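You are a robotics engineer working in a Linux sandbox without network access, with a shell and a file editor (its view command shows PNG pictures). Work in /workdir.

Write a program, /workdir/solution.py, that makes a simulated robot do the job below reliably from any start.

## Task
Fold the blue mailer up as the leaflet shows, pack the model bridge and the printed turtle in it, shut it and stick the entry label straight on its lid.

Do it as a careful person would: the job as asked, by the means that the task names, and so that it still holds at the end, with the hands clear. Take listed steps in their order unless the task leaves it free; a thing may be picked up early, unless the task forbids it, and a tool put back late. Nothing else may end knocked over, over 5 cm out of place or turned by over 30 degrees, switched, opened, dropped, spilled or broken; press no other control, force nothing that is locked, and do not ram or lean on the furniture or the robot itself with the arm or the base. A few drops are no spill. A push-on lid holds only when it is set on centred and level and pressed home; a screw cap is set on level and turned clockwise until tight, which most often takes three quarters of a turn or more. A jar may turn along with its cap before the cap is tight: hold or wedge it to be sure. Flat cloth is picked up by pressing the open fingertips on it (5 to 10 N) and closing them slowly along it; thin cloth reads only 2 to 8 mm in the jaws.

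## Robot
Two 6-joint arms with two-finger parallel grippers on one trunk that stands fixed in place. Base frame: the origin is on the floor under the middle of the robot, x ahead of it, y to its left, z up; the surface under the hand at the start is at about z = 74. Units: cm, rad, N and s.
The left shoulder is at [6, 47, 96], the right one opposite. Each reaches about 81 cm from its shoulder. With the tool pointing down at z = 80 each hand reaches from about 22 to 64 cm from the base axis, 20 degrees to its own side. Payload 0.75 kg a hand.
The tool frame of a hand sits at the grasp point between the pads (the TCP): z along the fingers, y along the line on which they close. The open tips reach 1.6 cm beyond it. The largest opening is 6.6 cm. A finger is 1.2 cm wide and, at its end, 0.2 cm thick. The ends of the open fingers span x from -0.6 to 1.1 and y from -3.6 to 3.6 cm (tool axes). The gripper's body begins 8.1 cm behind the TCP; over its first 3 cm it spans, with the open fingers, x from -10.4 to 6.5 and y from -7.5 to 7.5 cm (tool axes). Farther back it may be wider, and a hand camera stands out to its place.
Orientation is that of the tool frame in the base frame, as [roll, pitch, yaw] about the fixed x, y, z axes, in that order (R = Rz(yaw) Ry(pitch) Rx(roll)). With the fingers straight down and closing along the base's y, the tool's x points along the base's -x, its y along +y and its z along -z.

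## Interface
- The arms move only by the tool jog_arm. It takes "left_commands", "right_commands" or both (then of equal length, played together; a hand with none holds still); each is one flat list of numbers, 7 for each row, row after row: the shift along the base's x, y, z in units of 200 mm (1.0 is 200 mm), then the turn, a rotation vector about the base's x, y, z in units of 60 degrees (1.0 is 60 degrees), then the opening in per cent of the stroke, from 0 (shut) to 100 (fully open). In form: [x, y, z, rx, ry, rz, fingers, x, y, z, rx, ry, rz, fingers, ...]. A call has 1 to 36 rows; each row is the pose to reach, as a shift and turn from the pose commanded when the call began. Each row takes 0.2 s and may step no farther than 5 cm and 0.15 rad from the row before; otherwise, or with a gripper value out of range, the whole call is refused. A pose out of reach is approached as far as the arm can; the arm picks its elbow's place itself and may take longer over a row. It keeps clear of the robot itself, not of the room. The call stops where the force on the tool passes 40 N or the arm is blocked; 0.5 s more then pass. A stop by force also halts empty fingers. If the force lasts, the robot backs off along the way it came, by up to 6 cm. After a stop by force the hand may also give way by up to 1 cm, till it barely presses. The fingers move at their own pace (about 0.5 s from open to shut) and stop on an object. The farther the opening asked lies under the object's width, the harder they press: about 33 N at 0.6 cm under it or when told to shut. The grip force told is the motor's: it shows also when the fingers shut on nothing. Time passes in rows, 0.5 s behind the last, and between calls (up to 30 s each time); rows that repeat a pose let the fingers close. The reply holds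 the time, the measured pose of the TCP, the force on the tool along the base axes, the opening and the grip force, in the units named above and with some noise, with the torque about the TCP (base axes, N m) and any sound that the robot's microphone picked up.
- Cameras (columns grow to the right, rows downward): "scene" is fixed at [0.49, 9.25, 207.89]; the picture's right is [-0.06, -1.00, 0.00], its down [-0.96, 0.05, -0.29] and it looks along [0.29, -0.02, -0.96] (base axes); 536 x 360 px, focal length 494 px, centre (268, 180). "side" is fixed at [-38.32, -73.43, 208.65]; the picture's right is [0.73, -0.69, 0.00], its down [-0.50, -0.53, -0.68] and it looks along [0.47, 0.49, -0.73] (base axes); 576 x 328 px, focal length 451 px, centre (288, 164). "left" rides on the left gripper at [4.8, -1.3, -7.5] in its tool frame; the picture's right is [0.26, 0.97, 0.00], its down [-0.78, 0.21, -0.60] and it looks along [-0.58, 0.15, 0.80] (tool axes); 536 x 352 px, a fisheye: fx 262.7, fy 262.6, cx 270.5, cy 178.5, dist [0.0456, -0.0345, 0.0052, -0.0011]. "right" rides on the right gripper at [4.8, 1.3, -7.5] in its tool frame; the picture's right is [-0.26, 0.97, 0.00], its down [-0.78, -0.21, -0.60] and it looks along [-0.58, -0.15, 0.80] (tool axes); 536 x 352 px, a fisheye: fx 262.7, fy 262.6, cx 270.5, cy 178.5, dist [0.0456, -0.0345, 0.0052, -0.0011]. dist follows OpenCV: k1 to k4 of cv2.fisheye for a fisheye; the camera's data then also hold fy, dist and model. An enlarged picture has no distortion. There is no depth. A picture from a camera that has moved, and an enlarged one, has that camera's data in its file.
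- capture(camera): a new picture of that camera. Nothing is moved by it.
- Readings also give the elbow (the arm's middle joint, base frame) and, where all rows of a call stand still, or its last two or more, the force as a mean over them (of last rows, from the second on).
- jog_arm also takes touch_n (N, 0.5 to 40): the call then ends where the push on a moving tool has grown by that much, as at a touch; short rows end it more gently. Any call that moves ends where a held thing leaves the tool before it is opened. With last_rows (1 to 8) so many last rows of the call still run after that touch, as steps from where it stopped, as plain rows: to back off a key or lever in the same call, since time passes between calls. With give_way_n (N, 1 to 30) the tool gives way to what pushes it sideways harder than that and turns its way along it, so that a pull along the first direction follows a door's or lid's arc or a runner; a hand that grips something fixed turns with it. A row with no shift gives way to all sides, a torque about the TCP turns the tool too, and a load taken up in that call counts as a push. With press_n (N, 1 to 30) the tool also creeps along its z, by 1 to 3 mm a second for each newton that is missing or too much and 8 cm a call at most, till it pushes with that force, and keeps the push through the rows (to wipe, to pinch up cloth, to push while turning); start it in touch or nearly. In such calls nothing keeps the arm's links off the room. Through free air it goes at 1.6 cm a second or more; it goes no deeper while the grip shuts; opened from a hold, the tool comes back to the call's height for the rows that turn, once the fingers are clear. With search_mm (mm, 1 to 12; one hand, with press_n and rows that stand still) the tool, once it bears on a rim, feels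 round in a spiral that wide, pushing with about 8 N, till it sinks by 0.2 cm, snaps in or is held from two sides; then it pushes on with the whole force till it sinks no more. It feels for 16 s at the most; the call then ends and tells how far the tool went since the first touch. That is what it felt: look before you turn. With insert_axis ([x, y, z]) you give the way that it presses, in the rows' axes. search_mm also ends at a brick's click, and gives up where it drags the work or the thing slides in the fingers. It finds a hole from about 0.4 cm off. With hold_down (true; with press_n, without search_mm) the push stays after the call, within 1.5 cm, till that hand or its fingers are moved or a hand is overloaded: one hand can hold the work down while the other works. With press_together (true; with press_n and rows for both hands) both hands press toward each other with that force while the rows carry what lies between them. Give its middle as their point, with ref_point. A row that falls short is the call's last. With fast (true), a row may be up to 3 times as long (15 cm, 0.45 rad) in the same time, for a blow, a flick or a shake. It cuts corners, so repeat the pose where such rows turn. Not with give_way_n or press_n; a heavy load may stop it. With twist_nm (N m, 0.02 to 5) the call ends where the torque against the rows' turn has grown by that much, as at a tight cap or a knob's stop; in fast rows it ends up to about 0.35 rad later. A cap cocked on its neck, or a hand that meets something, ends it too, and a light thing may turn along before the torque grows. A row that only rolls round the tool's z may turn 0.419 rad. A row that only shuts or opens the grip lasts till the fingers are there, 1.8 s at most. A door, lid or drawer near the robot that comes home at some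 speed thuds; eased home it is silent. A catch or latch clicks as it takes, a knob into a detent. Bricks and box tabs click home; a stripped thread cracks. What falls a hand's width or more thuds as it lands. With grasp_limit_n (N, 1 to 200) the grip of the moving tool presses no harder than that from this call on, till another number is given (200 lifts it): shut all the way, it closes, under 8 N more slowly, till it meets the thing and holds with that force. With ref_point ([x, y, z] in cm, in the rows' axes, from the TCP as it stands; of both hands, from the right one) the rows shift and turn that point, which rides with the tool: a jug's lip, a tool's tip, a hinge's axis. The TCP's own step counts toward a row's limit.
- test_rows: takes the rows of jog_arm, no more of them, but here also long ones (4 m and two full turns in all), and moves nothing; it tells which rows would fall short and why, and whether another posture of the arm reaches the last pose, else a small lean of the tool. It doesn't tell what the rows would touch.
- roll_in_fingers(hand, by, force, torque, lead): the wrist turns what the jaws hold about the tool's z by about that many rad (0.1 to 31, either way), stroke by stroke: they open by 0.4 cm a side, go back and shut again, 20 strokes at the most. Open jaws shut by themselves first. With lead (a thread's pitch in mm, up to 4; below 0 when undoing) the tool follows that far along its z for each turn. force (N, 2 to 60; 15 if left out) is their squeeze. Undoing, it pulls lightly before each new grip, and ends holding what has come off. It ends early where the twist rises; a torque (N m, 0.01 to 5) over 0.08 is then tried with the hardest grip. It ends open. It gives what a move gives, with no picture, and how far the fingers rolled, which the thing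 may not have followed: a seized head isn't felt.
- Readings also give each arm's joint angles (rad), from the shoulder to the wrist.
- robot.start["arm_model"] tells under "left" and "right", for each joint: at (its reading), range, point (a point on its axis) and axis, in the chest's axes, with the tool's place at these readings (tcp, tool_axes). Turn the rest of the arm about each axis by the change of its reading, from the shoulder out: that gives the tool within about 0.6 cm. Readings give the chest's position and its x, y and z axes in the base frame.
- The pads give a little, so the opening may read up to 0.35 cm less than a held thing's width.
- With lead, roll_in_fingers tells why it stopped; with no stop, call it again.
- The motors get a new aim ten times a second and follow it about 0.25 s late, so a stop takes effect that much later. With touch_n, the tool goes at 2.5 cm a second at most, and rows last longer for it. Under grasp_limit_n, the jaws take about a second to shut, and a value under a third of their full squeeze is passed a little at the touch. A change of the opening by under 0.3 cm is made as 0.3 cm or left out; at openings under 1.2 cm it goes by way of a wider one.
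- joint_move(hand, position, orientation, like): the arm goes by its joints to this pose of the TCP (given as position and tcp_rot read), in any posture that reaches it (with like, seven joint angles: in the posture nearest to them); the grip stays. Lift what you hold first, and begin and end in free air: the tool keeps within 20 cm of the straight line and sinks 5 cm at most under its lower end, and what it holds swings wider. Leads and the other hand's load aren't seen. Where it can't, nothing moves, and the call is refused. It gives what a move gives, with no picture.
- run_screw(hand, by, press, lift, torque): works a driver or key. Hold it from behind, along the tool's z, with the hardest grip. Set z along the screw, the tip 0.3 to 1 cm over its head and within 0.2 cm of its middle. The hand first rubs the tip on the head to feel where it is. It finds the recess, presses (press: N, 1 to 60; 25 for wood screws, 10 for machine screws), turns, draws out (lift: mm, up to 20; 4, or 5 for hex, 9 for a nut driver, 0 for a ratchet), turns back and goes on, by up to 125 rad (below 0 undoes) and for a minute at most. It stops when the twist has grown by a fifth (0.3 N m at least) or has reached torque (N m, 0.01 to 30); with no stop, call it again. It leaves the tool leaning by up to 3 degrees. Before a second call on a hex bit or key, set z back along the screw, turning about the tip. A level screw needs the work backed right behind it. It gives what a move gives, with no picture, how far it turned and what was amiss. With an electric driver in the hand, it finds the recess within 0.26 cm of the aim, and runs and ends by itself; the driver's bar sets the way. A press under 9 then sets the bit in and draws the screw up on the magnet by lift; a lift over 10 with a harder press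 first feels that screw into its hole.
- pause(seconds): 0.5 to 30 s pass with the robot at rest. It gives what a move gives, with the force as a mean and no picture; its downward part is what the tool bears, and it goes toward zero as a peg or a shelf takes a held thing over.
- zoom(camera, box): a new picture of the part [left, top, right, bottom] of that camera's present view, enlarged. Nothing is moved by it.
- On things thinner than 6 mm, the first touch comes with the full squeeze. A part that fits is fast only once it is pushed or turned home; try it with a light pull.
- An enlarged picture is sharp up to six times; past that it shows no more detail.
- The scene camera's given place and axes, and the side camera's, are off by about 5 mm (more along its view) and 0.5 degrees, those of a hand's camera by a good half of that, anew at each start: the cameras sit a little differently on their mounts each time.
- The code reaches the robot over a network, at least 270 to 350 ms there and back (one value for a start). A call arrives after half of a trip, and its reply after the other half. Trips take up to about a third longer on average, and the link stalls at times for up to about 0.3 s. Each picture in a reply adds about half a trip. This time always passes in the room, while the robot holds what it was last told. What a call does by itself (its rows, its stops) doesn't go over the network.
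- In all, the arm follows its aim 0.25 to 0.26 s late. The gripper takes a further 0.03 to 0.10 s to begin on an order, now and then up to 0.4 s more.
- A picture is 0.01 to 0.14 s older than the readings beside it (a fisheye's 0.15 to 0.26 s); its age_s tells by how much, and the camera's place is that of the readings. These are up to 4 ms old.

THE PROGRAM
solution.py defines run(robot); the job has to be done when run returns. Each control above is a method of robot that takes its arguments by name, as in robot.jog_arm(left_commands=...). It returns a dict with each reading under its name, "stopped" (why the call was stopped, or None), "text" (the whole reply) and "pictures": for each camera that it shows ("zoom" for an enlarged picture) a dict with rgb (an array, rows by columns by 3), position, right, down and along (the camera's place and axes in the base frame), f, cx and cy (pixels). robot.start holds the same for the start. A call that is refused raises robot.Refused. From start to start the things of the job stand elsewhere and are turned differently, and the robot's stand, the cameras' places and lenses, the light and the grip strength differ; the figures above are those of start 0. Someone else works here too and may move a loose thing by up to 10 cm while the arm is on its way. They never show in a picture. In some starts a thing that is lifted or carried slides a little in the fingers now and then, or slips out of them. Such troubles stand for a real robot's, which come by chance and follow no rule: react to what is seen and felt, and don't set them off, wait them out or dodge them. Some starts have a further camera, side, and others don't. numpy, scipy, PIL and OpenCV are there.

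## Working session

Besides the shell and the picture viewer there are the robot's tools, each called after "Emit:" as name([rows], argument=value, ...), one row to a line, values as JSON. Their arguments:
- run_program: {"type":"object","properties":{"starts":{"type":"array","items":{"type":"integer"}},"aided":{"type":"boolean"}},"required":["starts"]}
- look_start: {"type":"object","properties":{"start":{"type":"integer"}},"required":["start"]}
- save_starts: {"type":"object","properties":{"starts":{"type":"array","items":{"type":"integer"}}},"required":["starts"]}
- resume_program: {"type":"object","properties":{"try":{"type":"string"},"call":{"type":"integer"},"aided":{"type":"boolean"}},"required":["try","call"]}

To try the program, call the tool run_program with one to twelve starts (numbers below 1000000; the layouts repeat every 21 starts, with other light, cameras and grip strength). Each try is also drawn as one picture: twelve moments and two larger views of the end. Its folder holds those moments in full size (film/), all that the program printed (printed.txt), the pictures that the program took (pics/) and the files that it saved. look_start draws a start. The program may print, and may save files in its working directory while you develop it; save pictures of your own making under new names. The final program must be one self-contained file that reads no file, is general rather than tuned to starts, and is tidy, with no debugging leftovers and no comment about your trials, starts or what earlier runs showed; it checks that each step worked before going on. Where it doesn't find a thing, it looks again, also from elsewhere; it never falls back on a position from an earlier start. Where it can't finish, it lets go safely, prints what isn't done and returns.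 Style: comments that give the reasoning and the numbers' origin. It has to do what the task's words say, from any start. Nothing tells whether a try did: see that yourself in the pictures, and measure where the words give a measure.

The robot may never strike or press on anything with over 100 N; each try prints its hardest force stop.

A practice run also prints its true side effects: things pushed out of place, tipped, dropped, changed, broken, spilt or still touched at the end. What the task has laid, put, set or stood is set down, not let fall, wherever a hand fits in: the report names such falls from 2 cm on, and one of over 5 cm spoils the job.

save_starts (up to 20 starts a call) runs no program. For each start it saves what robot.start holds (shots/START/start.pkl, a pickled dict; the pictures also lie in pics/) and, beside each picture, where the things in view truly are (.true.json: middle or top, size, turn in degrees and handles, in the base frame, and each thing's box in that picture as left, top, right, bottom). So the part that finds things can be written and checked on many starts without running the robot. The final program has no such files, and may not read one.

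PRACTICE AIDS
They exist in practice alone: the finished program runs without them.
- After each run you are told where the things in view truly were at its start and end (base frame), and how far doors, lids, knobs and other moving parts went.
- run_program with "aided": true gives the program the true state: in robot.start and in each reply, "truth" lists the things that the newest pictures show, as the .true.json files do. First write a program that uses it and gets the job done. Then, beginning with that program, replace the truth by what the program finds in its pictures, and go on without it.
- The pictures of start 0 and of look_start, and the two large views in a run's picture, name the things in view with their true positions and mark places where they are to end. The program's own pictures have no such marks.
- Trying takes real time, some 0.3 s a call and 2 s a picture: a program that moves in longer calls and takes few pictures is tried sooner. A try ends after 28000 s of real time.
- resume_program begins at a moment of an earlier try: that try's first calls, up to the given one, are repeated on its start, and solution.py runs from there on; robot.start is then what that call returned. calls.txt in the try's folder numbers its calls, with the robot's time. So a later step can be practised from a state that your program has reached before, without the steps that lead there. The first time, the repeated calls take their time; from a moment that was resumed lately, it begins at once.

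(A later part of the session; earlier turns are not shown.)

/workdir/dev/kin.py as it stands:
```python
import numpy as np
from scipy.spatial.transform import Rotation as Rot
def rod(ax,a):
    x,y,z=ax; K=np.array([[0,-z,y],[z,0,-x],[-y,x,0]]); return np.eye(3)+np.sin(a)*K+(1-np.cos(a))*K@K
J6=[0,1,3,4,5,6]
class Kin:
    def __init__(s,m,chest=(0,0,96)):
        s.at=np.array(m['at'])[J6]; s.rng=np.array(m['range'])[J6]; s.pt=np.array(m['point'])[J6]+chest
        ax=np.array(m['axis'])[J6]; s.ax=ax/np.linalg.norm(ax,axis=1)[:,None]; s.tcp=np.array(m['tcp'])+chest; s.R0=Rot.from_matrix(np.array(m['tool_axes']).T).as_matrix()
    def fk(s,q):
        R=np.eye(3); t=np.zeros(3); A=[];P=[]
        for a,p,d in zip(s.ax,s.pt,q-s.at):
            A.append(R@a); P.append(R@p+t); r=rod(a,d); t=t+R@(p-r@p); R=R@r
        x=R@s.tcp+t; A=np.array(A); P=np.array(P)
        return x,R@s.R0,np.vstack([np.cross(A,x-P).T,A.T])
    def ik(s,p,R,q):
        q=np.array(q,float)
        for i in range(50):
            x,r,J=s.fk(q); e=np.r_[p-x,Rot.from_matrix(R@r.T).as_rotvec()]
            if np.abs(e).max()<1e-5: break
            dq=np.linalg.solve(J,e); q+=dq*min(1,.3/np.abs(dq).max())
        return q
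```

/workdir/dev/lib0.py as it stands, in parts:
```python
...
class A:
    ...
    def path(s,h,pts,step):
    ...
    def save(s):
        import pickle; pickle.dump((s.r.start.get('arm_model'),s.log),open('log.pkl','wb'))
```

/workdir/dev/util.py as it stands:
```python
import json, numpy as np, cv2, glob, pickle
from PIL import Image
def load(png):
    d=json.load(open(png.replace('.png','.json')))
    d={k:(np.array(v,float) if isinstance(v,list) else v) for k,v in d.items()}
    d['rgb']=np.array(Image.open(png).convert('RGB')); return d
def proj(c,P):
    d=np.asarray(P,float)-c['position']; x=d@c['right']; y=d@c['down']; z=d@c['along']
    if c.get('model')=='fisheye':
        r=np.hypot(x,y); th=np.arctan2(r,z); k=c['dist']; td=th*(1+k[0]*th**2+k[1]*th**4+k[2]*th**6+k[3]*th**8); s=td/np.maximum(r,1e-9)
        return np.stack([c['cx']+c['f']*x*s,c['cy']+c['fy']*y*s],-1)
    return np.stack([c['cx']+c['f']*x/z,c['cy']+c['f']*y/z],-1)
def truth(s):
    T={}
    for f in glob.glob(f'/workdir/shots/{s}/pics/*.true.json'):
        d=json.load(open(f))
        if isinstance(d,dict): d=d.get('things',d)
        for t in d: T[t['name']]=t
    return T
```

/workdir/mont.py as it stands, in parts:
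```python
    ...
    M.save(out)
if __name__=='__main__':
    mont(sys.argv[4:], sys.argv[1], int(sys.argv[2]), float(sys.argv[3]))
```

Emit:
run_program(starts=[19,10,12], aided=true)

```text
start 19: the program ran to its end; ended at 310 s after 229 calls; force stops 0; side effects: none; picture: runs/007_start19/film.png
truly, at the start (base frame, cm): blue mailer middle [36.9, 4.8, 74.1], turned -91.0 degrees; model bridge middle [38.9, 35.0, 74.9], turned 71.0 degrees; blue mailer inside top [37.3, 4.8, 74.3], turned -91.0 degrees; printed turtle middle [52.4, 36.6, 74.8], turned 14.0 degrees; entry label middle [50.8, -24.1, 81.5], turned -113.0 degrees; blue mailer right outer wall middle [36.7, -6.9, 74.1], turned to -0.0 degrees (shut 90.0, open 0.0); blue mailer right wall top middle [36.6, -10.1, 74.1], turned to -0.0 degrees (shut 90.0, open 0.0); blue mailer right front ear middle [29.3, -5.5, 74.1], turned to -0.0 degrees (shut 90.0, open 0.0); blue mailer right inner wall middle [36.5, -13.2, 74.1], turned to -0.0 degrees (shut 90.0, open 0.0); blue mailer right back ear middle [44.0, -5.8, 74.1], turned to 0.0 degrees (shut 90.0, open 0.0); blue mailer front wall middle [29.4, 5.0, 74.1], turned to 0.0 degrees (shut 90.0, open 0.0); blue mailer back wall middle [44.4, 4.7, 74.1], turned to -0.0 degrees (shut 90.0, open 0.0); blue mailer left inner wall middle [37.2, 22.8, 74.1], turned to -0.0 degrees (shut 90.0, open 0.0); blue mailer right lid wing middle [51.5, -5.2, 74.1], turned to 0.0 degrees (shut 90.0, open 0.0); blue mailer left wall top middle [37.2, 19.7, 74.1], turned to -0.0 degrees (shut 90.0, open 0.0); blue mailer left outer wall middle [37.1, 16.5, 74.1], turned to -0.0 degrees (shut 90.0, open 0.0)
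truly, at the end (base frame, cm): blue mailer middle [36.9, 4.8, 74.1], turned -91.0 degrees; model bridge middle [38.9, 35.0, 74.9], turned 71.0 degrees; blue mailer inside top [37.3, 4.8, 74.3], turned -91.0 degrees; printed turtle middle [52.4, 36.6, 74.8], turned 14.0 degrees; entry label middle [50.8, -24.1, 81.5], turned -113.0 degrees; blue mailer right inner wall middle [36.5, -13.2, 74.1], turned to -0.0 degrees (shut 90.0, open 0.0); blue mailer right wall top middle [36.6, -10.1, 74.1], turned to -0.0 degrees (shut 90.0, open 0.0); blue mailer left inner wall middle [37.2, 22.8, 74.1], turned to -0.0 degrees (shut 90.0, open 0.0); blue mailer left wall top middle [37.2, 19.7, 74.1], turned to -0.0 degrees (shut 90.0, open 0.0); blue mailer right outer wall middle [36.7, -6.9, 74.1], turned to -0.0 degrees (shut 90.0, open 0.0); blue mailer right front ear middle [29.3, -5.5, 74.1], turned to -0.0 degrees (shut 90.0, open 0.0); blue mailer left outer wall middle [37.1, 16.5, 74.1], turned to -0.0 degrees (shut 90.0, open 0.0); blue mailer left front ear middle [29.7, 15.5, 74.1], turned to -0.0 degrees (shut 90.0, open 0.0); blue mailer right back ear middle [44.0, -5.8, 74.1], turned to 0.0 degrees (shut 90.0, open 0.0); blue mailer left back ear middle [44.4, 15.2, 74.1], turned to 0.0 degrees (shut 90.0, open 0.0); label feeder middle [55.2, -25.9, 77.7], turned -113.0 degrees
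truly, parts that move: blue mailer right outer wall turns from 90 (shut) to 0 (open) degrees: -0 at the start, -0 to -0 on the way, -0 at the end; blue mailer right wall top turns from 90 (shut) to 0 (open) degrees: -0 at the start, -0 to -0 on the way, -0 at the end; blue mailer right front ear turns from 90 (shut) to 0 (open) degrees: -0 at the start, -0 to -0 on the way, -0 at the end; blue mailer right inner wall turns from 90 (shut) to 0 (open) degrees: -0 at the start, -0 to -0 on the way, -0 at the end; blue mailer right back ear turns from 90 (shut) to 0 (open) degrees: 0 at the start, 0 to 0 on the way, 0 at the end; blue mailer front wall turns from 90 (shut) to 0 (open) degrees: 0 at the start, 0 to 0 on the way, 0 at the end; blue mailer back wall turns from 90 (shut) to 0 (open) degrees: -0 at the start, -0 to -0 on the way, -0 at the end; blue mailer left inner wall turns from 90 (shut) to 0 (open) degrees: -0 at the start, -0 to -0 on the way, -0 at the end
   !! ["right hand out of reach, approached as far as the arm can: row 4 (row 4: the arm can't take that pose from this posture; short by 0.7 cm and 0.0 rad)"]
   T [36.9, 4.8, 74.1] -91.0 0 lbe=0 lfe=-0 liw=-0 low=-0 lwt=-0 rbe=0 rfe=-0 riw=-0 row=-0 rwt=-0

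start 10: the program ran to its end; ended at 307 s after 229 calls; force stops 0; side effects: none; picture: runs/007_start10/film.png
truly, at the start (base frame, cm): blue mailer middle [35.6, 1.7, 74.1], turned -108.0 degrees; model bridge middle [33.8, 29.3, 74.9], turned 72.0 degrees; blue mailer inside top [36.0, 1.6, 74.3], turned -108.0 degrees; printed turtle middle [47.7, 27.5, 74.8], turned 117.0 degrees; entry label middle [46.9, -26.0, 81.5], turned -79.0 degrees; blue mailer right outer wall middle [32.1, -9.4, 74.1], turned to -0.0 degrees (shut 90.0, open 0.0); blue mailer right wall top middle [31.1, -12.5, 74.1], turned to -0.0 degrees (shut 90.0, open 0.0); blue mailer left inner wall middle [41.1, 18.8, 74.1], turned to -0.0 degrees (shut 90.0, open 0.0); blue mailer right back ear middle [39.4, -10.5, 74.1], turned to 0.0 degrees (shut 90.0, open 0.0); blue mailer right inner wall middle [30.2, -15.4, 74.1], turned to -0.0 degrees (shut 90.0, open 0.0); blue mailer right front ear middle [25.4, -6.1, 74.1], turned to -0.0 degrees (shut 90.0, open 0.0); blue mailer left wall top middle [40.1, 15.9, 74.1], turned to -0.0 degrees (shut 90.0, open 0.0); blue mailer back wall middle [42.8, -0.6, 74.1], turned to -0.0 degrees (shut 90.0, open 0.0); blue mailer front wall middle [28.5, 4.0, 74.1], turned to 0.0 degrees (shut 90.0, open 0.0); blue mailer right lid wing middle [46.8, -12.1, 74.1], turned to 0.0 degrees (shut 90.0, open 0.0); blue mailer left outer wall middle [39.2, 12.9, 74.1], turned to -0.0 degrees (shut 90.0, open 0.0)
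truly, at the end (base frame, cm): blue mailer middle [35.6, 1.7, 74.1], turned -108.0 degrees; model bridge middle [33.8, 29.3, 74.9], turned 72.0 degrees; blue mailer inside top [36.0, 1.6, 74.3], turned -108.0 degrees; printed turtle middle [47.7, 27.5, 74.8], turned 117.0 degrees; entry label middle [46.9, -26.0, 81.5], turned -79.0 degrees; blue mailer left inner wall middle [41.1, 18.8, 74.1], turned to -0.0 degrees (shut 90.0, open 0.0); blue mailer right inner wall middle [30.2, -15.4, 74.1], turned to -0.0 degrees (shut 90.0, open 0.0); blue mailer left wall top middle [40.1, 15.9, 74.1], turned to -0.0 degrees (shut 90.0, open 0.0); blue mailer right wall top middle [31.1, -12.5, 74.1], turned to -0.0 degrees (shut 90.0, open 0.0); blue mailer left outer wall middle [39.2, 12.9, 74.1], turned to -0.0 degrees (shut 90.0, open 0.0); blue mailer right front ear middle [25.4, -6.1, 74.1], turned to -0.0 degrees (shut 90.0, open 0.0); blue mailer right outer wall middle [32.1, -9.4, 74.1], turned to -0.0 degrees (shut 90.0, open 0.0); blue mailer left front ear middle [31.8, 13.9, 74.1], turned to -0.0 degrees (shut 90.0, open 0.0); blue mailer left back ear middle [45.8, 9.5, 74.1], turned to 0.0 degrees (shut 90.0, open 0.0); blue mailer right back ear middle [39.4, -10.5, 74.1], turned to 0.0 degrees (shut 90.0, open 0.0); blue mailer front wall middle [28.5, 4.0, 74.1], turned to 0.0 degrees (shut 90.0, open 0.0)
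truly, parts that move: blue mailer right outer wall turns from 90 (shut) to 0 (open) degrees: -0 at the start, -0 to -0 on the way, -0 at the end; blue mailer right wall top turns from 90 (shut) to 0 (open) degrees: -0 at the start, -0 to -0 on the way, -0 at the end; blue mailer left inner wall turns from 90 (shut) to 0 (open) degrees: -0 at the start, -0 to -0 on the way, -0 at the end; blue mailer right back ear turns from 90 (shut) to 0 (open) degrees: 0 at the start, 0 to 0 on the way, 0 at the end; blue mailer right inner wall turns from 90 (shut) to 0 (open) degrees: -0 at the start, -0 to -0 on the way, -0 at the end; blue mailer right front ear turns from 90 (shut) to 0 (open) degrees: -0 at the start, -0 to -0 on the way, -0 at the end; blue mailer left wall top turns from 90 (shut) to 0 (open) degrees: -0 at the start, -0 to -0 on the way, -0 at the end; blue mailer back wall turns from 90 (shut) to 0 (open) degrees: -0 at the start, -0 to -0 on the way, -0 at the end
   T [35.6, 1.7, 74.1] -108.0 0 fw=0 lbe=0 lfe=-0 liw=-0 low=-0 lwt=-0 rbe=0 rfe=-0 riw=-0 row=-0 rwt=-0

start 12: the program ran to its end; ended at 305 s after 228 calls; force stops 0; side effects: none; picture: runs/007_start12/film.png
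truly, at the start (base frame, cm): blue mailer middle [38.9, 7.0, 74.1], turned -106.0 degrees; model bridge middle [53.2, 34.7, 74.9], turned 105.0 degrees; blue mailer inside top [39.3, 6.9, 74.3], turned -106.0 degrees; printed turtle middle [43.7, 44.1, 74.8], turned 39.0 degrees; entry label middle [61.0, -20.6, 81.5], turned -99.0 degrees; blue mailer left inner wall middle [43.9, 24.3, 74.1], turned to -0.0 degrees (shut 90.0, open 0.0); blue mailer left wall top middle [43.1, 21.3, 74.1], turned to -0.0 degrees (shut 90.0, open 0.0); blue mailer left front ear middle [34.8, 19.1, 74.1], turned to -0.0 degrees (shut 90.0, open 0.0); blue mailer right front ear middle [28.9, -1.0, 74.1], turned to -0.0 degrees (shut 90.0, open 0.0); blue mailer left outer wall middle [42.2, 18.2, 74.1], turned to -0.0 degrees (shut 90.0, open 0.0); blue mailer right outer wall middle [35.6, -4.2, 74.1], turned to -0.0 degrees (shut 90.0, open 0.0); blue mailer right wall top middle [34.7, -7.3, 74.1], turned to -0.0 degrees (shut 90.0, open 0.0); blue mailer right inner wall middle [33.9, -10.3, 74.1], turned to -0.0 degrees (shut 90.0, open 0.0); blue mailer front wall middle [31.7, 9.1, 74.1], turned to 0.0 degrees (shut 90.0, open 0.0); blue mailer right back ear middle [43.0, -5.1, 74.1], turned to 0.0 degrees (shut 90.0, open 0.0); blue mailer left back ear middle [48.9, 15.0, 74.1], turned to 0.0 degrees (shut 90.0, open 0.0)
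truly, at the end (base frame, cm): blue mailer middle [38.9, 7.0, 74.1], turned -106.0 degrees; model bridge middle [53.2, 34.7, 74.9], turned 105.0 degrees; blue mailer inside top [39.3, 6.9, 74.3], turned -106.0 degrees; printed turtle middle [43.7, 44.1, 74.8], turned 39.0 degrees; entry label middle [61.0, -20.6, 81.5], turned -99.0 degrees; blue mailer right inner wall middle [33.9, -10.3, 74.1], turned to -0.0 degrees (shut 90.0, open 0.0); blue mailer left inner wall middle [43.9, 24.3, 74.1], turned to -0.0 degrees (shut 90.0, open 0.0); blue mailer left wall top middle [43.1, 21.3, 74.1], turned to -0.0 degrees (shut 90.0, open 0.0); blue mailer right wall top middle [34.7, -7.3, 74.1], turned to -0.0 degrees (shut 90.0, open 0.0); blue mailer left outer wall middle [42.2, 18.2, 74.1], turned to -0.0 degrees (shut 90.0, open 0.0); blue mailer right outer wall middle [35.6, -4.2, 74.1], turned to -0.0 degrees (shut 90.0, open 0.0); blue mailer right front ear middle [28.9, -1.0, 74.1], turned to -0.0 degrees (shut 90.0, open 0.0); blue mailer left front ear middle [34.8, 19.1, 74.1], turned to -0.0 degrees (shut 90.0, open 0.0); blue mailer left back ear middle [48.9, 15.0, 74.1], turned to 0.0 degrees (shut 90.0, open 0.0); blue mailer right back ear middle [43.0, -5.1, 74.1], turned to 0.0 degrees (shut 90.0, open 0.0); blue mailer left lid wing middle [55.9, 12.2, 74.1], turned to 0.0 degrees (shut 90.0, open 0.0)
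truly, parts that move: blue mailer left inner wall turns from 90 (shut) to 0 (open) degrees: -0 at the start, -0 to -0 on the way, -0 at the end; blue mailer left wall top turns from 90 (shut) to 0 (open) degrees: -0 at the start, -0 to -0 on the way, -0 at the end; blue mailer left front ear turns from 90 (shut) to 0 (open) degrees: -0 at the start, -0 to -0 on the way, -0 at the end; blue mailer right front ear turns from 90 (shut) to 0 (open) degrees: -0 at the start, -0 to -0 on the way, -0 at the end; blue mailer left outer wall turns from 90 (shut) to 0 (open) degrees: -0 at the start, -0 to -0 on the way, -0 at the end; blue mailer right outer wall turns from 90 (shut) to 0 (open) degrees: -0 at the start, -0 to -0 on the way, -0 at the end; blue mailer right wall top turns from 90 (shut) to 0 (open) degrees: -0 at the start, -0 to -0 on the way, -0 at the end; blue mailer right inner wall turns from 90 (shut) to 0 (open) degrees: -0 at the start, -0 to -0 on the way, -0 at the end
   T [38.9, 7.0, 74.1] -106.0 0 lbe=0 lfe=-0 liw=-0 llw=0 low=-0 lwt=-0 rbe=0 rfe=-0 riw=-0 row=-0 rwt=-0
```

```bash
cd /workdir; cat > /tmp/t.py <<'EOF'
import sys,pickle,glob; sys.path.insert(0,'/workdir/dev')
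from kin import *
import cv2
np.set_printoptions(suppress=True,precision=2,linewidth=220)
img=np.full((6*150,6*250,3),255,np.uint8); row=0
for d in sorted(glob.glob('/workdir/runs/*'))[-3:]:
  m,log=pickle.load(open(d+'/log.pkl','rb'))
  for h in('left','right'):
    k=Kin(m[h]); qp=None; E=[];T=[];D=[];Q=[]
    for p,R,r,mv in log:
        q=np.array(r[h+'_joint angles'])[J6]; x,Rm,J=k.fk(q)
        q=k.ik(np.array(r[h+'_position']),Rot.from_euler('xyz',r[h+'_tcp_rot']).as_matrix(),q)
        qc=k.ik(p[h],R[h],q); J[:3]/=100
        tau=-J.T@np.r_[r[h+'_wrist_force'],r[h+'_torque']]
        if qp is not None and h in mv: E.append(qc-q);T.append(tau);D.append(qc-qp);Q.append(q)
        qp=q
    E,T,D=map(np.array,(E,T,D))
    print(d[-8:],h[0],'kp',np.array([np.polyfit(E[:,j],T[:,j],1)[0] for j in range(6)]).round(0),'corr',np.array([np.corrcoef(E[:,j],T[:,j])[0,1] for j in range(6)]))
    for j in range(6):
        cv2.rectangle(img,(j*250,row*150),(j*250+249,row*150+149),(0,0,0)); cv2.line(img,(j*250,row*150+75),(j*250+249,row*150+75),(200,200,200)); cv2.line(img,(j*250+125,row*150),(j*250+125,row*150+149),(200,200,200))
        for e,dd in zip(E[:,j],D[:,j]): cv2.circle(img,(int(j*250+125+120*np.tanh(dd/.08)),int(row*150+75-np.clip(e*2500,-74,74))),2,(200,0,0),-1)
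    row+=1
cv2.imwrite('/tmp/a.png',img)
EOF
python3 /tmp/t.py
```

```text
_start10 l kp [ 30.   9.  91.   0. -35.   0.] corr [ 0.2   0.15  0.66  0.04 -0.29  0.11]
_start10 r kp [  3.  31. 120.  -0. -33.   0.] corr [ 0.05  0.42  0.8  -0.16 -0.36  0.2 ]
_start12 l kp [ 15.  31.  92.  -1. -23.  -1.] corr [ 0.1   0.45  0.62 -0.09 -0.2  -0.17]
_start12 r kp [ 21.  23.  91.  -0. -25.  -0.] corr [ 0.26  0.46  0.68 -0.03 -0.32 -0.04]
_start19 l kp [  7.  35. 100.  -0. -18.  -0.] corr [ 0.06  0.53  0.75 -0.01 -0.23 -0.09]
_start19 r kp [ 15.  22. 101.   0. -16.  -0.] corr [ 0.22  0.4   0.71  0.03 -0.2  -0.08]
```

View /tmp/a.png

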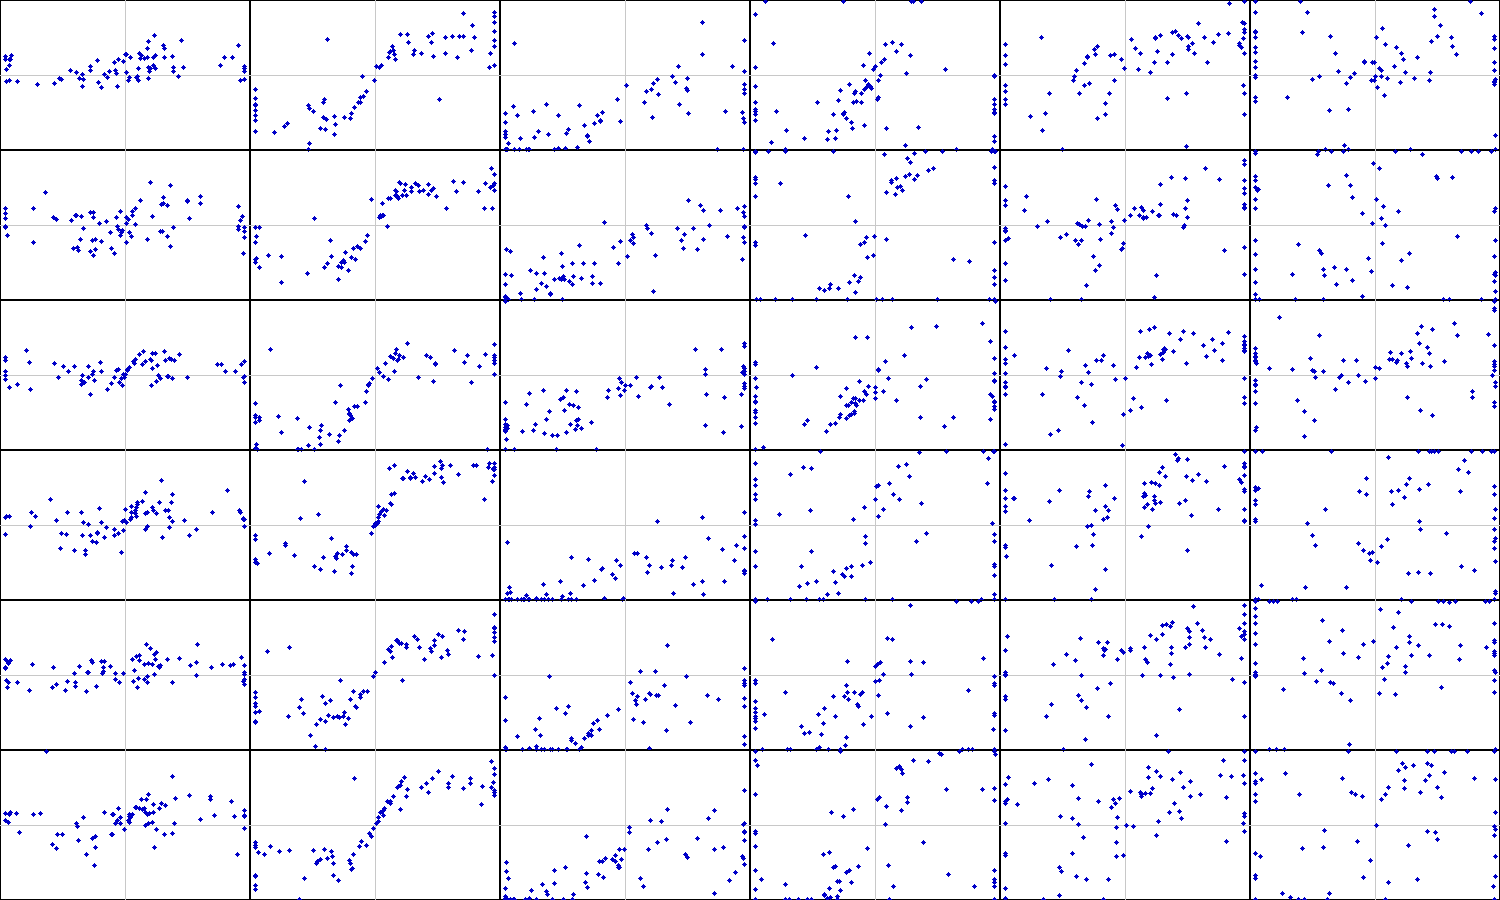

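```bash
cd /workdir; cat > /tmp/t.py <<'EOF'
import sys,pickle,glob; sys.path.insert(0,'/workdir/dev')
from kin import *
np.set_printoptions(suppress=True,precision=2,linewidth=220)
m,log=pickle.load(open('/workdir/runs/007_start10/log.pkl','rb'))
h='right'; k=Kin(m[h]); qp=None; n=0
for p,R,r,mv in log:
        q0=np.array(r[h+'_joint angles'])[J6]
        Rm=Rot.from_euler('xyz',r[h+'_tcp_rot']).as_matrix()
        q=k.ik(np.array(r[h+'_position']),Rm,q0)
        qc=k.ik(p[h],R[h],q)
        if qp is not None and h in mv and n<24:
            n+=1; f=lambda v:' '.join('%5d'%x for x in v*1000)
            print('q5 %.2f'%q[4],'| dqc',f(qc-qp),'| e',f(qc-q),'|',p[h]-r[h+'_position'],r[h+'_wrist_force'])
        qp=qc
EOF
python3 /tmp/t.py
cat > /tmp/t2.py <<'EOF'
import sys,pickle,glob; sys.path.insert(0,'/workdir/dev')
from util import *
T,pics=pickle.load(open('/workdir/runs/007_start10/pics.pkl','rb'))
half=[(0,-9.2),(.8,-9.5),(1.1,-10.33),(8.49,-10.33),(8.49,-10.15),(10.3,-10.05),(12.7,-8.55),(12.7,-5.3),(12.4,-4.95),(8.6,-4.9),(8.6,-4.75),(14.53,-4.75),(14.53,-4.35),(20.7,-4.05),(20.7,4.05),(14.53,4.35),(14.53,4.75),(8.6,4.75),(8.6,4.9),(12.4,4.95),(12.7,5.3),(12.7,8.55),(10.3,10.05),(8.49,10.15),(8.49,10.35),(7.73,10.4),(7.73,10.6),(8.6,10.8),(10,11.6),(11.4,12.9),(12.5,14.4),(12.5,17),(7.73,18.65),(7.73,19.3),(7.25,19.3),(7.2,22.5),(6.6,23.9),(5.2,24.45)]
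O=np.array(half+[(-u,v) for u,v in half[::-1]])
O=np.vstack([np.linspace(O[i],O[i+1],8) for i in range(len(O)-1)])
m=T['blue mailer']; a=np.radians(m['yaw']+.3)
P=np.c_[O@np.array([[np.cos(a),np.sin(a)],[-np.sin(a),np.cos(a)]])+m['centre'][:2],np.full(len(O),74.28)]
ims=[]
for h,i,c in pics[::12]:
    im=c['rgb'].copy(); cv2.polylines(im,[proj(c,P).round().astype(np.int32)],True,(255,255,0)); ims.append(im)
Image.fromarray(np.vstack([np.hstack(ims[:3]),np.hstack(ims[3:6])])).save('/tmp/a.png')
EOF
python3 /tmp/t2.py
```

```text
q5 0.18 | dqc  -290   760  -287   153 -1104  -942 | e     2    13   -23   -69    -2    77 | [0.53 0.42 0.09] [-5.8, -4.0, 2.2]
q5 0.14 | dqc     4     1    39   -24   -40    28 | e     6    10    -1  -161    -3   174 | [ 0.02 -0.08 -0.52] [1.2, 0.4, 1.9]
q5 0.14 | dqc    -1    -7    -6     9    13   -10 | e     5     3    -8  -169     3   174 | [0.25 0.02 0.07] [0.4, 1.5, 0.3]
q5 0.79 | dqc   194  -195   148  -179   623  2264 | e   -11   -13     6    30   -19   -26 | [0.12 0.18 0.37] [3.3, 5.2, -2.9]
q5 0.76 | dqc    -9    -2    40    -6   -38     0 | e   -12   -12     9    25   -32   -23 | [0.25 0.24 0.3 ] [3.8, 6.7, -2.8]
q5 0.81 | dqc    44   -23   -23     2    52    35 | e    -8   -17     1    28   -29   -24 | [0.22 0.63 0.68] [1.2, 0.1, -5.0]
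q5 0.81 | dqc  -177   145  -245    14    19  -795 | e    -4    16   -19    22    -3   -22 | [ 0.25  0.48 -0.26] [-4.9, -5.0, 1.1]
q5 0.85 | dqc   -26     3   -56    16    47   -43 | e    -5    13   -19    21     0   -19 | [ 0.3   0.37 -0.15] [-5.6, -5.9, 0.6]
q5 0.84 | dqc    30    16    -2   -10    -8    38 | e    -2    15   -20    16     1   -14 | [ 0.22  0.44 -0.21] [-3.8, -3.9, 1.8]
q5 0.85 | dqc    61   106  -186   346    -3 -1733 | e     8     6    -9   -20    -9    17 | [ 0.12  0.39 -0.03] [-6.1, -6.8, 0.4]
q5 0.82 | dqc   -11   -24    47     7   -20   -18 | e     5   -18    -1   -27    -6    24 | [0.28 0.19 1.01] [5.6, 7.2, -2.2]
q5 0.81 | dqc    40    56   -52   -15   -10    48 | e     9    12   -21   -31    -5    29 | [ 0.29  0.54 -0.  ] [-4.6, -5.8, 1.6]
q5 0.75 | dqc   135  -269   362  -556   -55  1726 | e    -1   -13    -1    11     1    -6 | [-0.    0.1   0.63] [4.3, 6.1, -2.9]
q5 0.77 | dqc   -13    18   -47    15    22   -32 | e    -6     3   -21    18     3   -11 | [0.35 0.42 0.38] [-2.3, -3.3, -2.8]
q5 0.74 | dqc    41   -34    91   -36   -38    79 | e     0   -12     0    11    -6    -4 | [-0.03  0.24  0.57] [3.7, 7.2, -2.2]
q5 0.40 | dqc   -51   178   176 -1187  -330   633 | e     2    22   -13    16     7   -22 | [ 0.07  0.02 -0.74] [0.8, 0.9, 1.5]
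q5 0.39 | dqc   -30    -7    34   -93   -15    74 | e    -1    11   -12    41    -1   -36 | [ 0.09 -0.03 -0.4 ] [1.3, 2.7, 0.9]
q5 0.39 | dqc     6    -1   -46   122     0  -126 | e     3    10   -27    43     1   -39 | [0.2  0.63 0.07] [-2.3, -4.5, 1.5]
q5 0.70 | dqc   -10  -122  -125  1462   297  -269 | e   -11   -12   -10    34    -9   -27 | [0.4  0.57 0.82] [-0.2, 0.4, -4.5]
q5 0.70 | dqc    41    33   -36   -12     6    49 | e    -4    11   -11    26    -9   -25 | [ 0.07  0.45 -0.23] [-2.7, -6.1, -0.1]
q5 0.70 | dqc   -32   -94    99     9    -7   -38 | e    -9   -12     5    33   -16   -32 | [0.06 0.2  0.41] [3.6, 5.8, -2.0]
q5 0.23 | dqc  -229   117  -112  1065  -448 -2194 | e     0    13   -27   -23     9    28 | [0.4  0.49 0.14] [-4.5, -4.1, 2.8]
q5 0.26 | dqc   -37   -38    33    24    26   -49 | e     1   -16    -5   -53     3    51 | [0.07 0.09 0.88] [5.9, 5.6, -4.1]
q5 0.23 | dqc    16    25     8    99   -28   -92 | e     3    10    -6   -56     1    54 | [-0.12  0.02 -0.54] [1.3, 1.1, 1.9]
```

View /tmp/a.png

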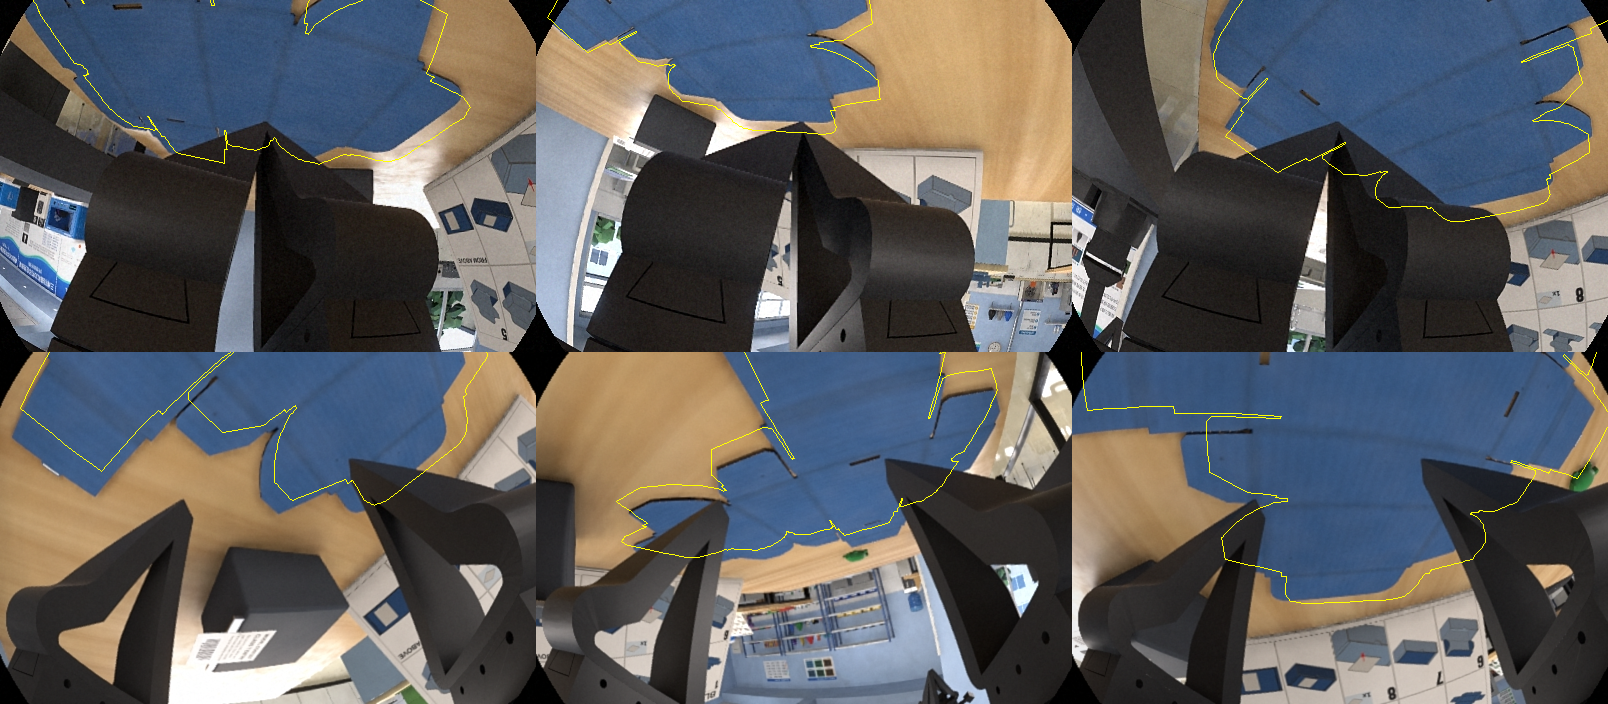

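```bash
cd /workdir; cat > dev/calfit.py <<'EOF'
import sys,pickle,glob; sys.path.insert(0,'/workdir/dev')
from util import *
from kin import *
from scipy.optimize import least_squares
np.set_printoptions(suppress=True,precision=2,linewidth=220)
segs=[((1.5,-10.33),(8.3,-10.33)),((10.5,-9.92),(12.5,-8.68)),((12.7,-8.3),(12.7,-5.5)),((13,-4.75),(14.3,-4.75)),((15.2,-4.32),(20.5,-4.06)),((20.7,-3.8),(20.7,-1.3)),((20.7,1.3),(20.7,3.8)),((20.5,4.06),(15.2,4.32)),((14.3,4.75),(13,4.75)),((12.7,5.5),(12.7,8.3)),((12.5,8.68),(10.5,9.92)),((12.5,14.6),(12.5,16.8)),((12.2,17.1),(8.2,18.49)),((7.25,19.7),(7.2,22.3)),((5,24.45),(0.2,24.45))]
P=[];N=[];ID=[]
for i,(a,b) in enumerate(segs):
    a,b=np.array(a),np.array(b); d=b-a; L=np.linalg.norm(d); n=np.array([d[1],-d[0]])/L
    for p in np.linspace(a,b,int(L/.35)+2):
        for s in(1,-1): P.append([p[0]*s,p[1],.28]); N.append([n[0]*s,n[1],0]); ID.append(i)
P=np.array(P);N=np.array(N);ID=np.array(ID)
def edges(c,B,Pw,Nw,w):
    uv=proj(c,Pw); t=proj(c,Pw+.05*np.cross(Nw,[0,0,1]))-uv; t/=np.linalg.norm(t,axis=1)[:,None]; n=np.c_[t[:,1],-t[:,0]]; n*=np.sign(((proj(c,Pw+.05*Nw)-uv)*n).sum(1))[:,None]
    s=np.arange(-w-4,w+8.1,1.); X=(uv[:,None]+s[None,:,None]*n[:,None]-.5).astype(np.float32)
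    v=cv2.remap(B,X[...,0],X[...,1],cv2.INTER_LINEAR,borderValue=0)
    out=[]
    for i in range(len(uv)):
        k=[j for j in range(4,len(s)-8) if v[i,j]>.08>=v[i,j+1] and v[i,j-3]>.14 and v[i,j+1:j+8].min()<-.1]
        if k:
            j=min(k,key=lambda j:abs(s[j])); out.append((i,s[j]+(v[i,j]-.08)/(v[i,j]-v[i,j+1])))
    i=np.array([o[0] for o in out],int); d=np.array([o[1] for o in out])
    return i,uv[i]+d[:,None]*n[i],n[i]
def moved(c,x,p,R):
    D=R@Rot.from_rotvec(np.radians(x[3:])).as_matrix()@R.T
    return {**c,'position':p+D@(c['position']-p)+R@x[:3],**{k:D@c[k] for k in('right','down','along')}}
if __name__=='__main__':
  res={}
  for st in(10,12,19):
    T,pics=pickle.load(open(f'/workdir/runs/007_start{st}/pics.pkl','rb')); m_,log=pickle.load(open(f'/workdir/runs/007_start{st}/log.pkl','rb'))
    T=truth(st); m=T['blue mailer']; d=np.array(T['blue mailer right inner wall']['handles'][0])-T['blue mailer left inner wall']['handles'][0] if 'blue mailer right inner wall' in T else [np.cos(np.radians(m['yaw'])),np.sin(np.radians(m['yaw']))]; M=rod([0,0,1],np.arctan2(d[1],d[0]))
    Pw=P@M.T+[*m['centre'][:2],74]; Nw=N@M.T; x0={'left':np.zeros(6),'right':np.zeros(6)}
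    for h,i,c in pics:
        r=log[i][2]; p=np.array(r[h+'_position']); R=Rot.from_euler('xyz',r[h+'_tcp_rot']).as_matrix()
        f=cv2.GaussianBlur(c['rgb'].astype(np.float32),(0,0),.7); B=(f[...,2]-f[...,0])/(f.sum(2)+30)
        x=x0[h].copy()
        for w in(40,25,12,6,3):
            k,uv,n=edges(moved(c,x,p,R),B,Pw,Nw,w)
            if len(k)<10: break
            o=least_squares(lambda x:np.r_[((proj(moved(c,x,p,R),Pw[k])-uv)*n).sum(1),x[:3]*w/3,x[3:]*w/20],x,loss='soft_l1',f_scale=w/6); x=o.x
        sd=np.sqrt(np.diag(np.linalg.inv(o.jac.T@o.jac)))
        if len(k)>90 and sd[:3].max()<.09:
            x0[h]=x; res.setdefault((st,h),[]).append((x,p,R,np.array(r[h+'_joint angles'])[J6],{a:b for a,b in c.items() if a!='rgb'},k,uv,n,Pw,Nw,r,log[i][0][h],log[i][1][h],m_[h]))
  pickle.dump(res,open('/tmp/cal.pkl','wb'))
  for key,v in res.items():
    X=np.array([a[0] for a in v]); print(key,len(v),'mean',X.mean(0),'sd',X.std(0))
  for a in res[10,'right']: print(a[0],'world',a[2]@a[0][:3],a[2]@a[0][3:],a[3])
EOF
python3 dev/calfit.py
```

```text
(10, 'left') 22 mean [-0.14  0.16 -0.22 -0.23 -1.89  1.46] sd [0.2  0.22 0.1  1.23 0.66 0.12]
(10, 'right') 25 mean [ 0.8   1.03 -0.25 -1.37 -1.36  0.7 ] sd [0.79 0.46 0.24 2.42 2.31 0.14]
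(12, 'left') 18 mean [-0.05  0.32 -0.   -0.31 -0.32  0.85] sd [0.07 0.07 0.05 0.32 0.32 0.15]
(12, 'right') 28 mean [ 0.6   0.39  0.1  -0.45 -0.4  -2.65] sd [0.22 0.2  0.09 0.87 0.79 0.14]
(19, 'left') 17 mean [-0.2  -0.23 -0.28  0.41 -0.72  2.83] sd [0.09 0.1  0.05 0.5  0.31 0.16]
(19, 'right') 29 mean [ 0.89  0.85 -0.1  -0.34 -1.02 -3.21] sd [0.31 0.38 0.19 1.49 1.04 0.26]
[ 1.53 -0.15 -0.33 -2.84  2.73  0.95] world [-0.61  1.43  0.23] [ 3.51 -1.99 -0.28] [ 1.01  0.39  1.85 -0.23  0.79  2.46]
[ 1.32  0.76 -0.36 -3.79 -0.34  0.8 ] world [-0.6   1.42  0.31] [ 2.8  -2.69 -0.27] [ 0.86  0.48  1.65 -0.21  0.81  1.7 ]
[ 1.3   0.75 -0.34 -3.77 -0.43  0.84] world [-0.59  1.39  0.29] [ 2.75 -2.73 -0.34] [ 0.86  0.5   1.59 -0.2   0.84  1.68]
[-0.33  1.17 -0.03  0.94 -3.94  0.69] world [-0.72  0.94  0.29] [ 2.55 -2.86 -1.49] [ 0.92  0.61  1.4   0.18  0.85 -0.08]
[ 1.46  1.25 -0.51 -3.83 -0.37  0.74] world [-1.12  1.61  0.31] [ 3.55 -1.62  0.42] [ 1.09  0.4   1.75 -0.41  0.75  1.7 ]
[ 2.08  1.69 -0.83 -2.76  2.34  0.79] world [-2.47  1.28 -0.4 ] [2.03 2.57 1.72] [ 1.06  0.52  1.98 -1.62  0.4   2.4 ]
[ 2.02  1.73 -0.8  -2.89  2.1   0.5 ] world [-2.42  1.31 -0.41] [2.   2.31 1.92] [ 1.03  0.53  1.98 -1.63  0.39  2.37]
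[ 1.84  1.   -0.6  -3.62  1.    0.66] world [-1.35  1.68  0.36] [ 3.6  -0.91  0.85] [ 1.09  0.4   1.83 -0.57  0.6   2.02]
[ 1.82  0.99 -0.59 -3.63  1.06  0.65] world [-1.32  1.67  0.34] [ 3.63 -0.88  0.87] [ 1.1   0.39  1.85 -0.57  0.6   2.04]
[ 0.13  1.34 -0.27 -1.51 -3.68  0.56] world [-0.67  1.11  0.46] [ 2.84 -2.76 -0.7 ] [0.82 0.38 1.83 0.03 0.53 0.45]
[-0.04  1.15 -0.11 -0.37 -4.18  0.76] world [-0.56  0.99  0.22] [ 2.53 -3.28 -1.01] [0.76 0.59 1.49 0.04 0.79 0.23]
[ 1.28  0.75 -0.01  2.4   2.34  0.54] world [-1.08 -0.64 -0.78] [-2.81 -0.53 -1.83] [ 0.69  0.4   2.22  1.82  0.4  -2.23]
[ 0.33  1.36 -0.24 -1.72 -3.69  0.91] world [-0.68  1.21  0.34] [ 2.68 -3.06 -0.95] [ 0.85  0.73  1.15 -0.04  0.97  0.66]
[ 0.14  1.45 -0.2  -1.23 -3.77  0.62] world [-0.75  1.2   0.38] [ 2.75 -2.79 -0.87] [0.9  0.47 1.71 0.03 0.65 0.47]
[ 0.73  0.21 -0.01  3.56 -0.41  0.46] world [-0.61 -0.26 -0.37] [-1.8  -1.76 -2.6 ] [ 0.61  0.63  1.76  1.29  0.46 -1.33]
[ 0.64  0.26 -0.04  3.71 -0.52  0.72] world [-0.6  -0.21 -0.27] [-1.81 -1.72 -2.89] [ 0.57  0.62  1.77  1.25  0.5  -1.32]
[ 1.09  0.8  -0.17 -3.61 -1.26  0.71] world [-0.44  1.24  0.36] [ 2.3  -2.96 -1.01] [0.84 0.46 1.64 0.04 0.79 1.44]
[ 0.05  1.64 -0.16 -1.29 -3.81  0.38] world [-1.01  1.17  0.57] [ 3.28 -2.21 -0.83] [1.04 0.52 1.71 0.14 0.4  0.35]
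[ 1.32  0.94 -0.18 -3.8  -0.84  0.79] world [-0.71  1.44  0.3 ] [ 3.   -2.5  -0.73] [ 1.02  0.66  1.39 -0.07  0.88  1.58]
[ 1.33  0.88 -0.18 -3.71 -0.85  0.78] world [-0.74  1.39  0.28] [ 2.9  -2.49 -0.72] [ 1.01  0.67  1.4  -0.07  0.86  1.57]
[-0.07  0.91  0.02  0.68 -3.91  0.67] world [-0.46  0.76  0.24] [ 1.72 -3.15 -1.82] [ 0.74  0.65  1.44  0.32  0.76 -0.05]
[-0.52  0.9   0.05  1.75 -3.5   0.86] world [-0.5   0.9   0.12] [ 2.13 -3.06 -1.45] [ 0.78  0.53  1.57  0.16  0.89 -0.34]
[ 0.51  1.47 -0.19 -2.3  -3.24  0.75] world [-0.77  1.34  0.26] [ 2.9  -2.75 -0.63] [ 0.92  0.63  1.5  -0.08  0.78  0.82]
[ 0.48  1.46 -0.18 -2.29 -3.31  0.73] world [-0.74  1.34  0.24] [ 2.9  -2.81 -0.6 ] [ 0.92  0.63  1.5  -0.09  0.79  0.81]
[-0.43  0.98 -0.09  1.71 -3.58  0.6 ] world [-0.59  0.82  0.39] [ 2.12 -2.93 -1.73] [ 0.83  0.62  1.48  0.32  0.63 -0.35]
```

```bash
cd /workdir; cat > dev/calfit2.py <<'EOF'
from calfit import *
res=pickle.load(open('/tmp/cal.pkl','rb'))
def grav(k,q):
    # gravity moment per joint from rough link masses (kg) at rough centres
    R=np.eye(3); t=np.zeros(3); A=[];Pp=[];Rs=[]
    for a,p,d in zip(k.ax,k.pt,q-k.at):
        A.append(R@a); Pp.append(R@p+t); r=rod(a,d); t=t+R@(p-r@p); R=R@r
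    x=R@k.tcp+t; Rt=R@k.R0
    ms=[(1,.8,Pp[1]*.3+Pp[2]*.7),(2,.8,(Pp[2]+Pp[3])/2),(3,.32,(Pp[3]+Pp[4])/2),(4,.41,Pp[4]+Rt@[0,0,4.7]),(5,.7,Pp[4]+Rt@[-.8,0,11.5])]
    return np.array([sum(m*np.cross(c-Pp[j],[0,0,-.0981])@A[j] for l,m,c in ms if l>=j) for j in range(6)])
for key,v in res.items():
    k=Kin(v[0][-1]); Q=[k.ik(a[1],a[2],a[3]) for a in v]; G=[grav(k,q) for q in Q]
    for mode in('off','flex','lash'):
        def f(z):
            out=[]
            for a,q,g in zip(v,Q,G):
                dq=np.radians(z[:6])
                if mode!='off': dq=dq+np.radians(np.r_[0,z[12:16],0]*g)
                if mode=='lash': dq=dq+np.radians(np.r_[0,0,0,z[16:19]]*np.tanh(g/np.array([1,1,1,.05,.05,.01])))
                p,R,_=k.fk(q+dq); p=p+R@z[6:9]; R=R@Rot.from_rotvec(np.radians(z[9:12])).as_matrix()
                x=np.r_[a[2].T@(p-a[1]),np.degrees(Rot.from_matrix(a[2].T@R).as_rotvec())]
                out.append((x-a[0])/[.05,.05,.05,.2,.2,.2])
            return np.r_[np.ravel(out),z[:6]/3,z[6:12]/.3,z[12:]/1]
        o=least_squares(f,np.zeros(19),loss='soft_l1'); r=o.fun[:-19].reshape(-1,6)*[.05,.05,.05,.2,.2,.2]
        print(key,mode,'dq',o.x[:6],'mount',o.x[6:12],o.x[12:] if mode!='off' else '','res',r.std(0))
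EOF
cd dev; python3 calfit2.py
```

```text
(10, 'left') off dq [ 0.35 -0.58  0.94  0.65 -2.26 -1.62] mount [ 0.21  0.32 -0.19  0.12 -0.45  0.01]  res [0.18 0.15 0.06 0.32 0.24 0.14]
(10, 'left') flex dq [ 0.34 -0.62 -0.88  1.07 -2.38 -1.66] mount [ 0.1   0.35 -0.14  0.18 -0.58  0.01] [-0.02  0.51  1.56 -0.07  0.    0.    0.  ] res [0.14 0.1  0.06 0.35 0.28 0.1 ]
(10, 'left') lash dq [ 0.33 -0.58 -1.06  0.94 -2.39 -1.51] mount [ 0.11  0.35 -0.14  0.18 -0.54  0.01] [-0.03  0.56  1.55  0.48 -0.16 -0.13 -0.25] res [0.14 0.1  0.07 0.34 0.29 0.08]
(10, 'right') off dq [ 1.45 -1.21  1.58 -1.25 -3.9   2.96] mount [ 0.31  0.1   0.24  0.16 -0.61  0.02]  res [0.07 0.12 0.07 0.27 0.21 0.16]
(10, 'right') flex dq [ 1.41 -1.54  0.83 -1.21 -4.11  2.89] mount [ 0.27  0.15  0.21  0.2  -0.61  0.02] [ 0.03  0.23  0.64 -0.29  0.    0.    0.  ] res [0.04 0.12 0.07 0.24 0.22 0.12]
(10, 'right') lash dq [ 1.42 -1.6   0.91 -1.25 -4.1   3.04] mount [ 0.29  0.15  0.24  0.17 -0.58  0.02] [ 0.03  0.2   0.74 -0.68 -0.02  0.14 -0.16] res [0.05 0.11 0.07 0.25 0.22 0.11]
(12, 'left') off dq [ 0.24 -0.38  0.49 -0.49 -0.65 -0.35] mount [-0.08  0.36  0.06  0.08 -0.06  0.  ]  res [0.05 0.05 0.03 0.08 0.08 0.1 ]
(12, 'left') flex dq [ 0.26 -0.13 -0.16 -0.45 -0.67 -0.36] mount [-0.08  0.38  0.02  0.06 -0.06  0.  ] [-0.02  0.15  0.05 -0.17  0.    0.    0.  ] res [0.04 0.04 0.04 0.08 0.09 0.11]
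(12, 'left') lash dq [ 0.26 -0.14 -0.15 -0.38 -0.67 -0.33] mount [-0.08  0.38  0.03  0.06 -0.06  0.  ] [-0.02  0.15 -0.03 -0.14  0.11 -0.01 -0.03] res [0.04 0.04 0.04 0.08 0.09 0.11]
(12, 'right') off dq [ 0.31 -0.37  0.78 -0.42 -1.57 -2.01] mount [ 0.39  0.2   0.21  0.17 -0.19 -0.02]  res [0.04 0.05 0.04 0.18 0.11 0.12]
(12, 'right') flex dq [ 0.3  -0.65  0.59 -0.47 -1.61 -1.99] mount [ 0.39  0.21  0.26  0.17 -0.17 -0.02] [ 0.01  0.07  0.26 -0.08  0.    0.    0.  ] res [0.03 0.05 0.04 0.18 0.11 0.11]
(12, 'right') lash dq [ 0.3  -0.6   0.54 -0.47 -1.61 -1.95] mount [ 0.39  0.22  0.24  0.15 -0.18 -0.02] [ 0.01  0.08 -0.26 -0.15  0.13  0.03 -0.05] res [0.03 0.05 0.04 0.19 0.1  0.08]
(19, 'left') off dq [ 0.13 -0.41  0.42  0.52 -0.65 -3.08] mount [-0.16 -0.05 -0.14  0.2  -0.23  0.02]  res [0.05 0.09 0.05 0.16 0.22 0.16]
(19, 'left') flex dq [ 0.13 -0.59  0.08  0.63 -0.7  -3.06] mount [-0.18 -0.06 -0.14  0.25 -0.27  0.02] [0.01 0.1  0.82 0.11 0.   0.   0.  ] res [0.04 0.06 0.06 0.15 0.23 0.15]
(19, 'left') lash dq [ 0.13 -0.54 -0.04  0.33 -0.72 -2.94] mount [-0.17 -0.06 -0.15  0.22 -0.24  0.02] [ 0.01  0.13  0.8   0.43 -0.36 -0.1  -0.21] res [0.05 0.07 0.06 0.15 0.23 0.14]
(19, 'right') off dq [ 1.08 -0.47  0.73 -1.9  -1.93 -0.78] mount [ 0.6   0.25 -0.01  0.15 -0.36 -0.01]  res [0.07 0.1  0.05 0.28 0.13 0.13]
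(19, 'right') flex dq [ 1.06 -0.66  0.13 -1.88 -1.99 -0.79] mount [ 0.58  0.27  0.03  0.14 -0.38 -0.01] [ 0.01  0.17  0.48 -0.13  0.    0.    0.  ] res [0.06 0.09 0.05 0.26 0.12 0.12]
(19, 'right') lash dq [ 1.07 -0.64  0.12 -1.9  -2.   -0.78] mount [ 0.58  0.27  0.04  0.13 -0.38 -0.01] [ 0.    0.18  0.16  0.2   0.07 -0.12 -0.  ] res [0.06 0.09 0.05 0.27 0.12 0.12]
```

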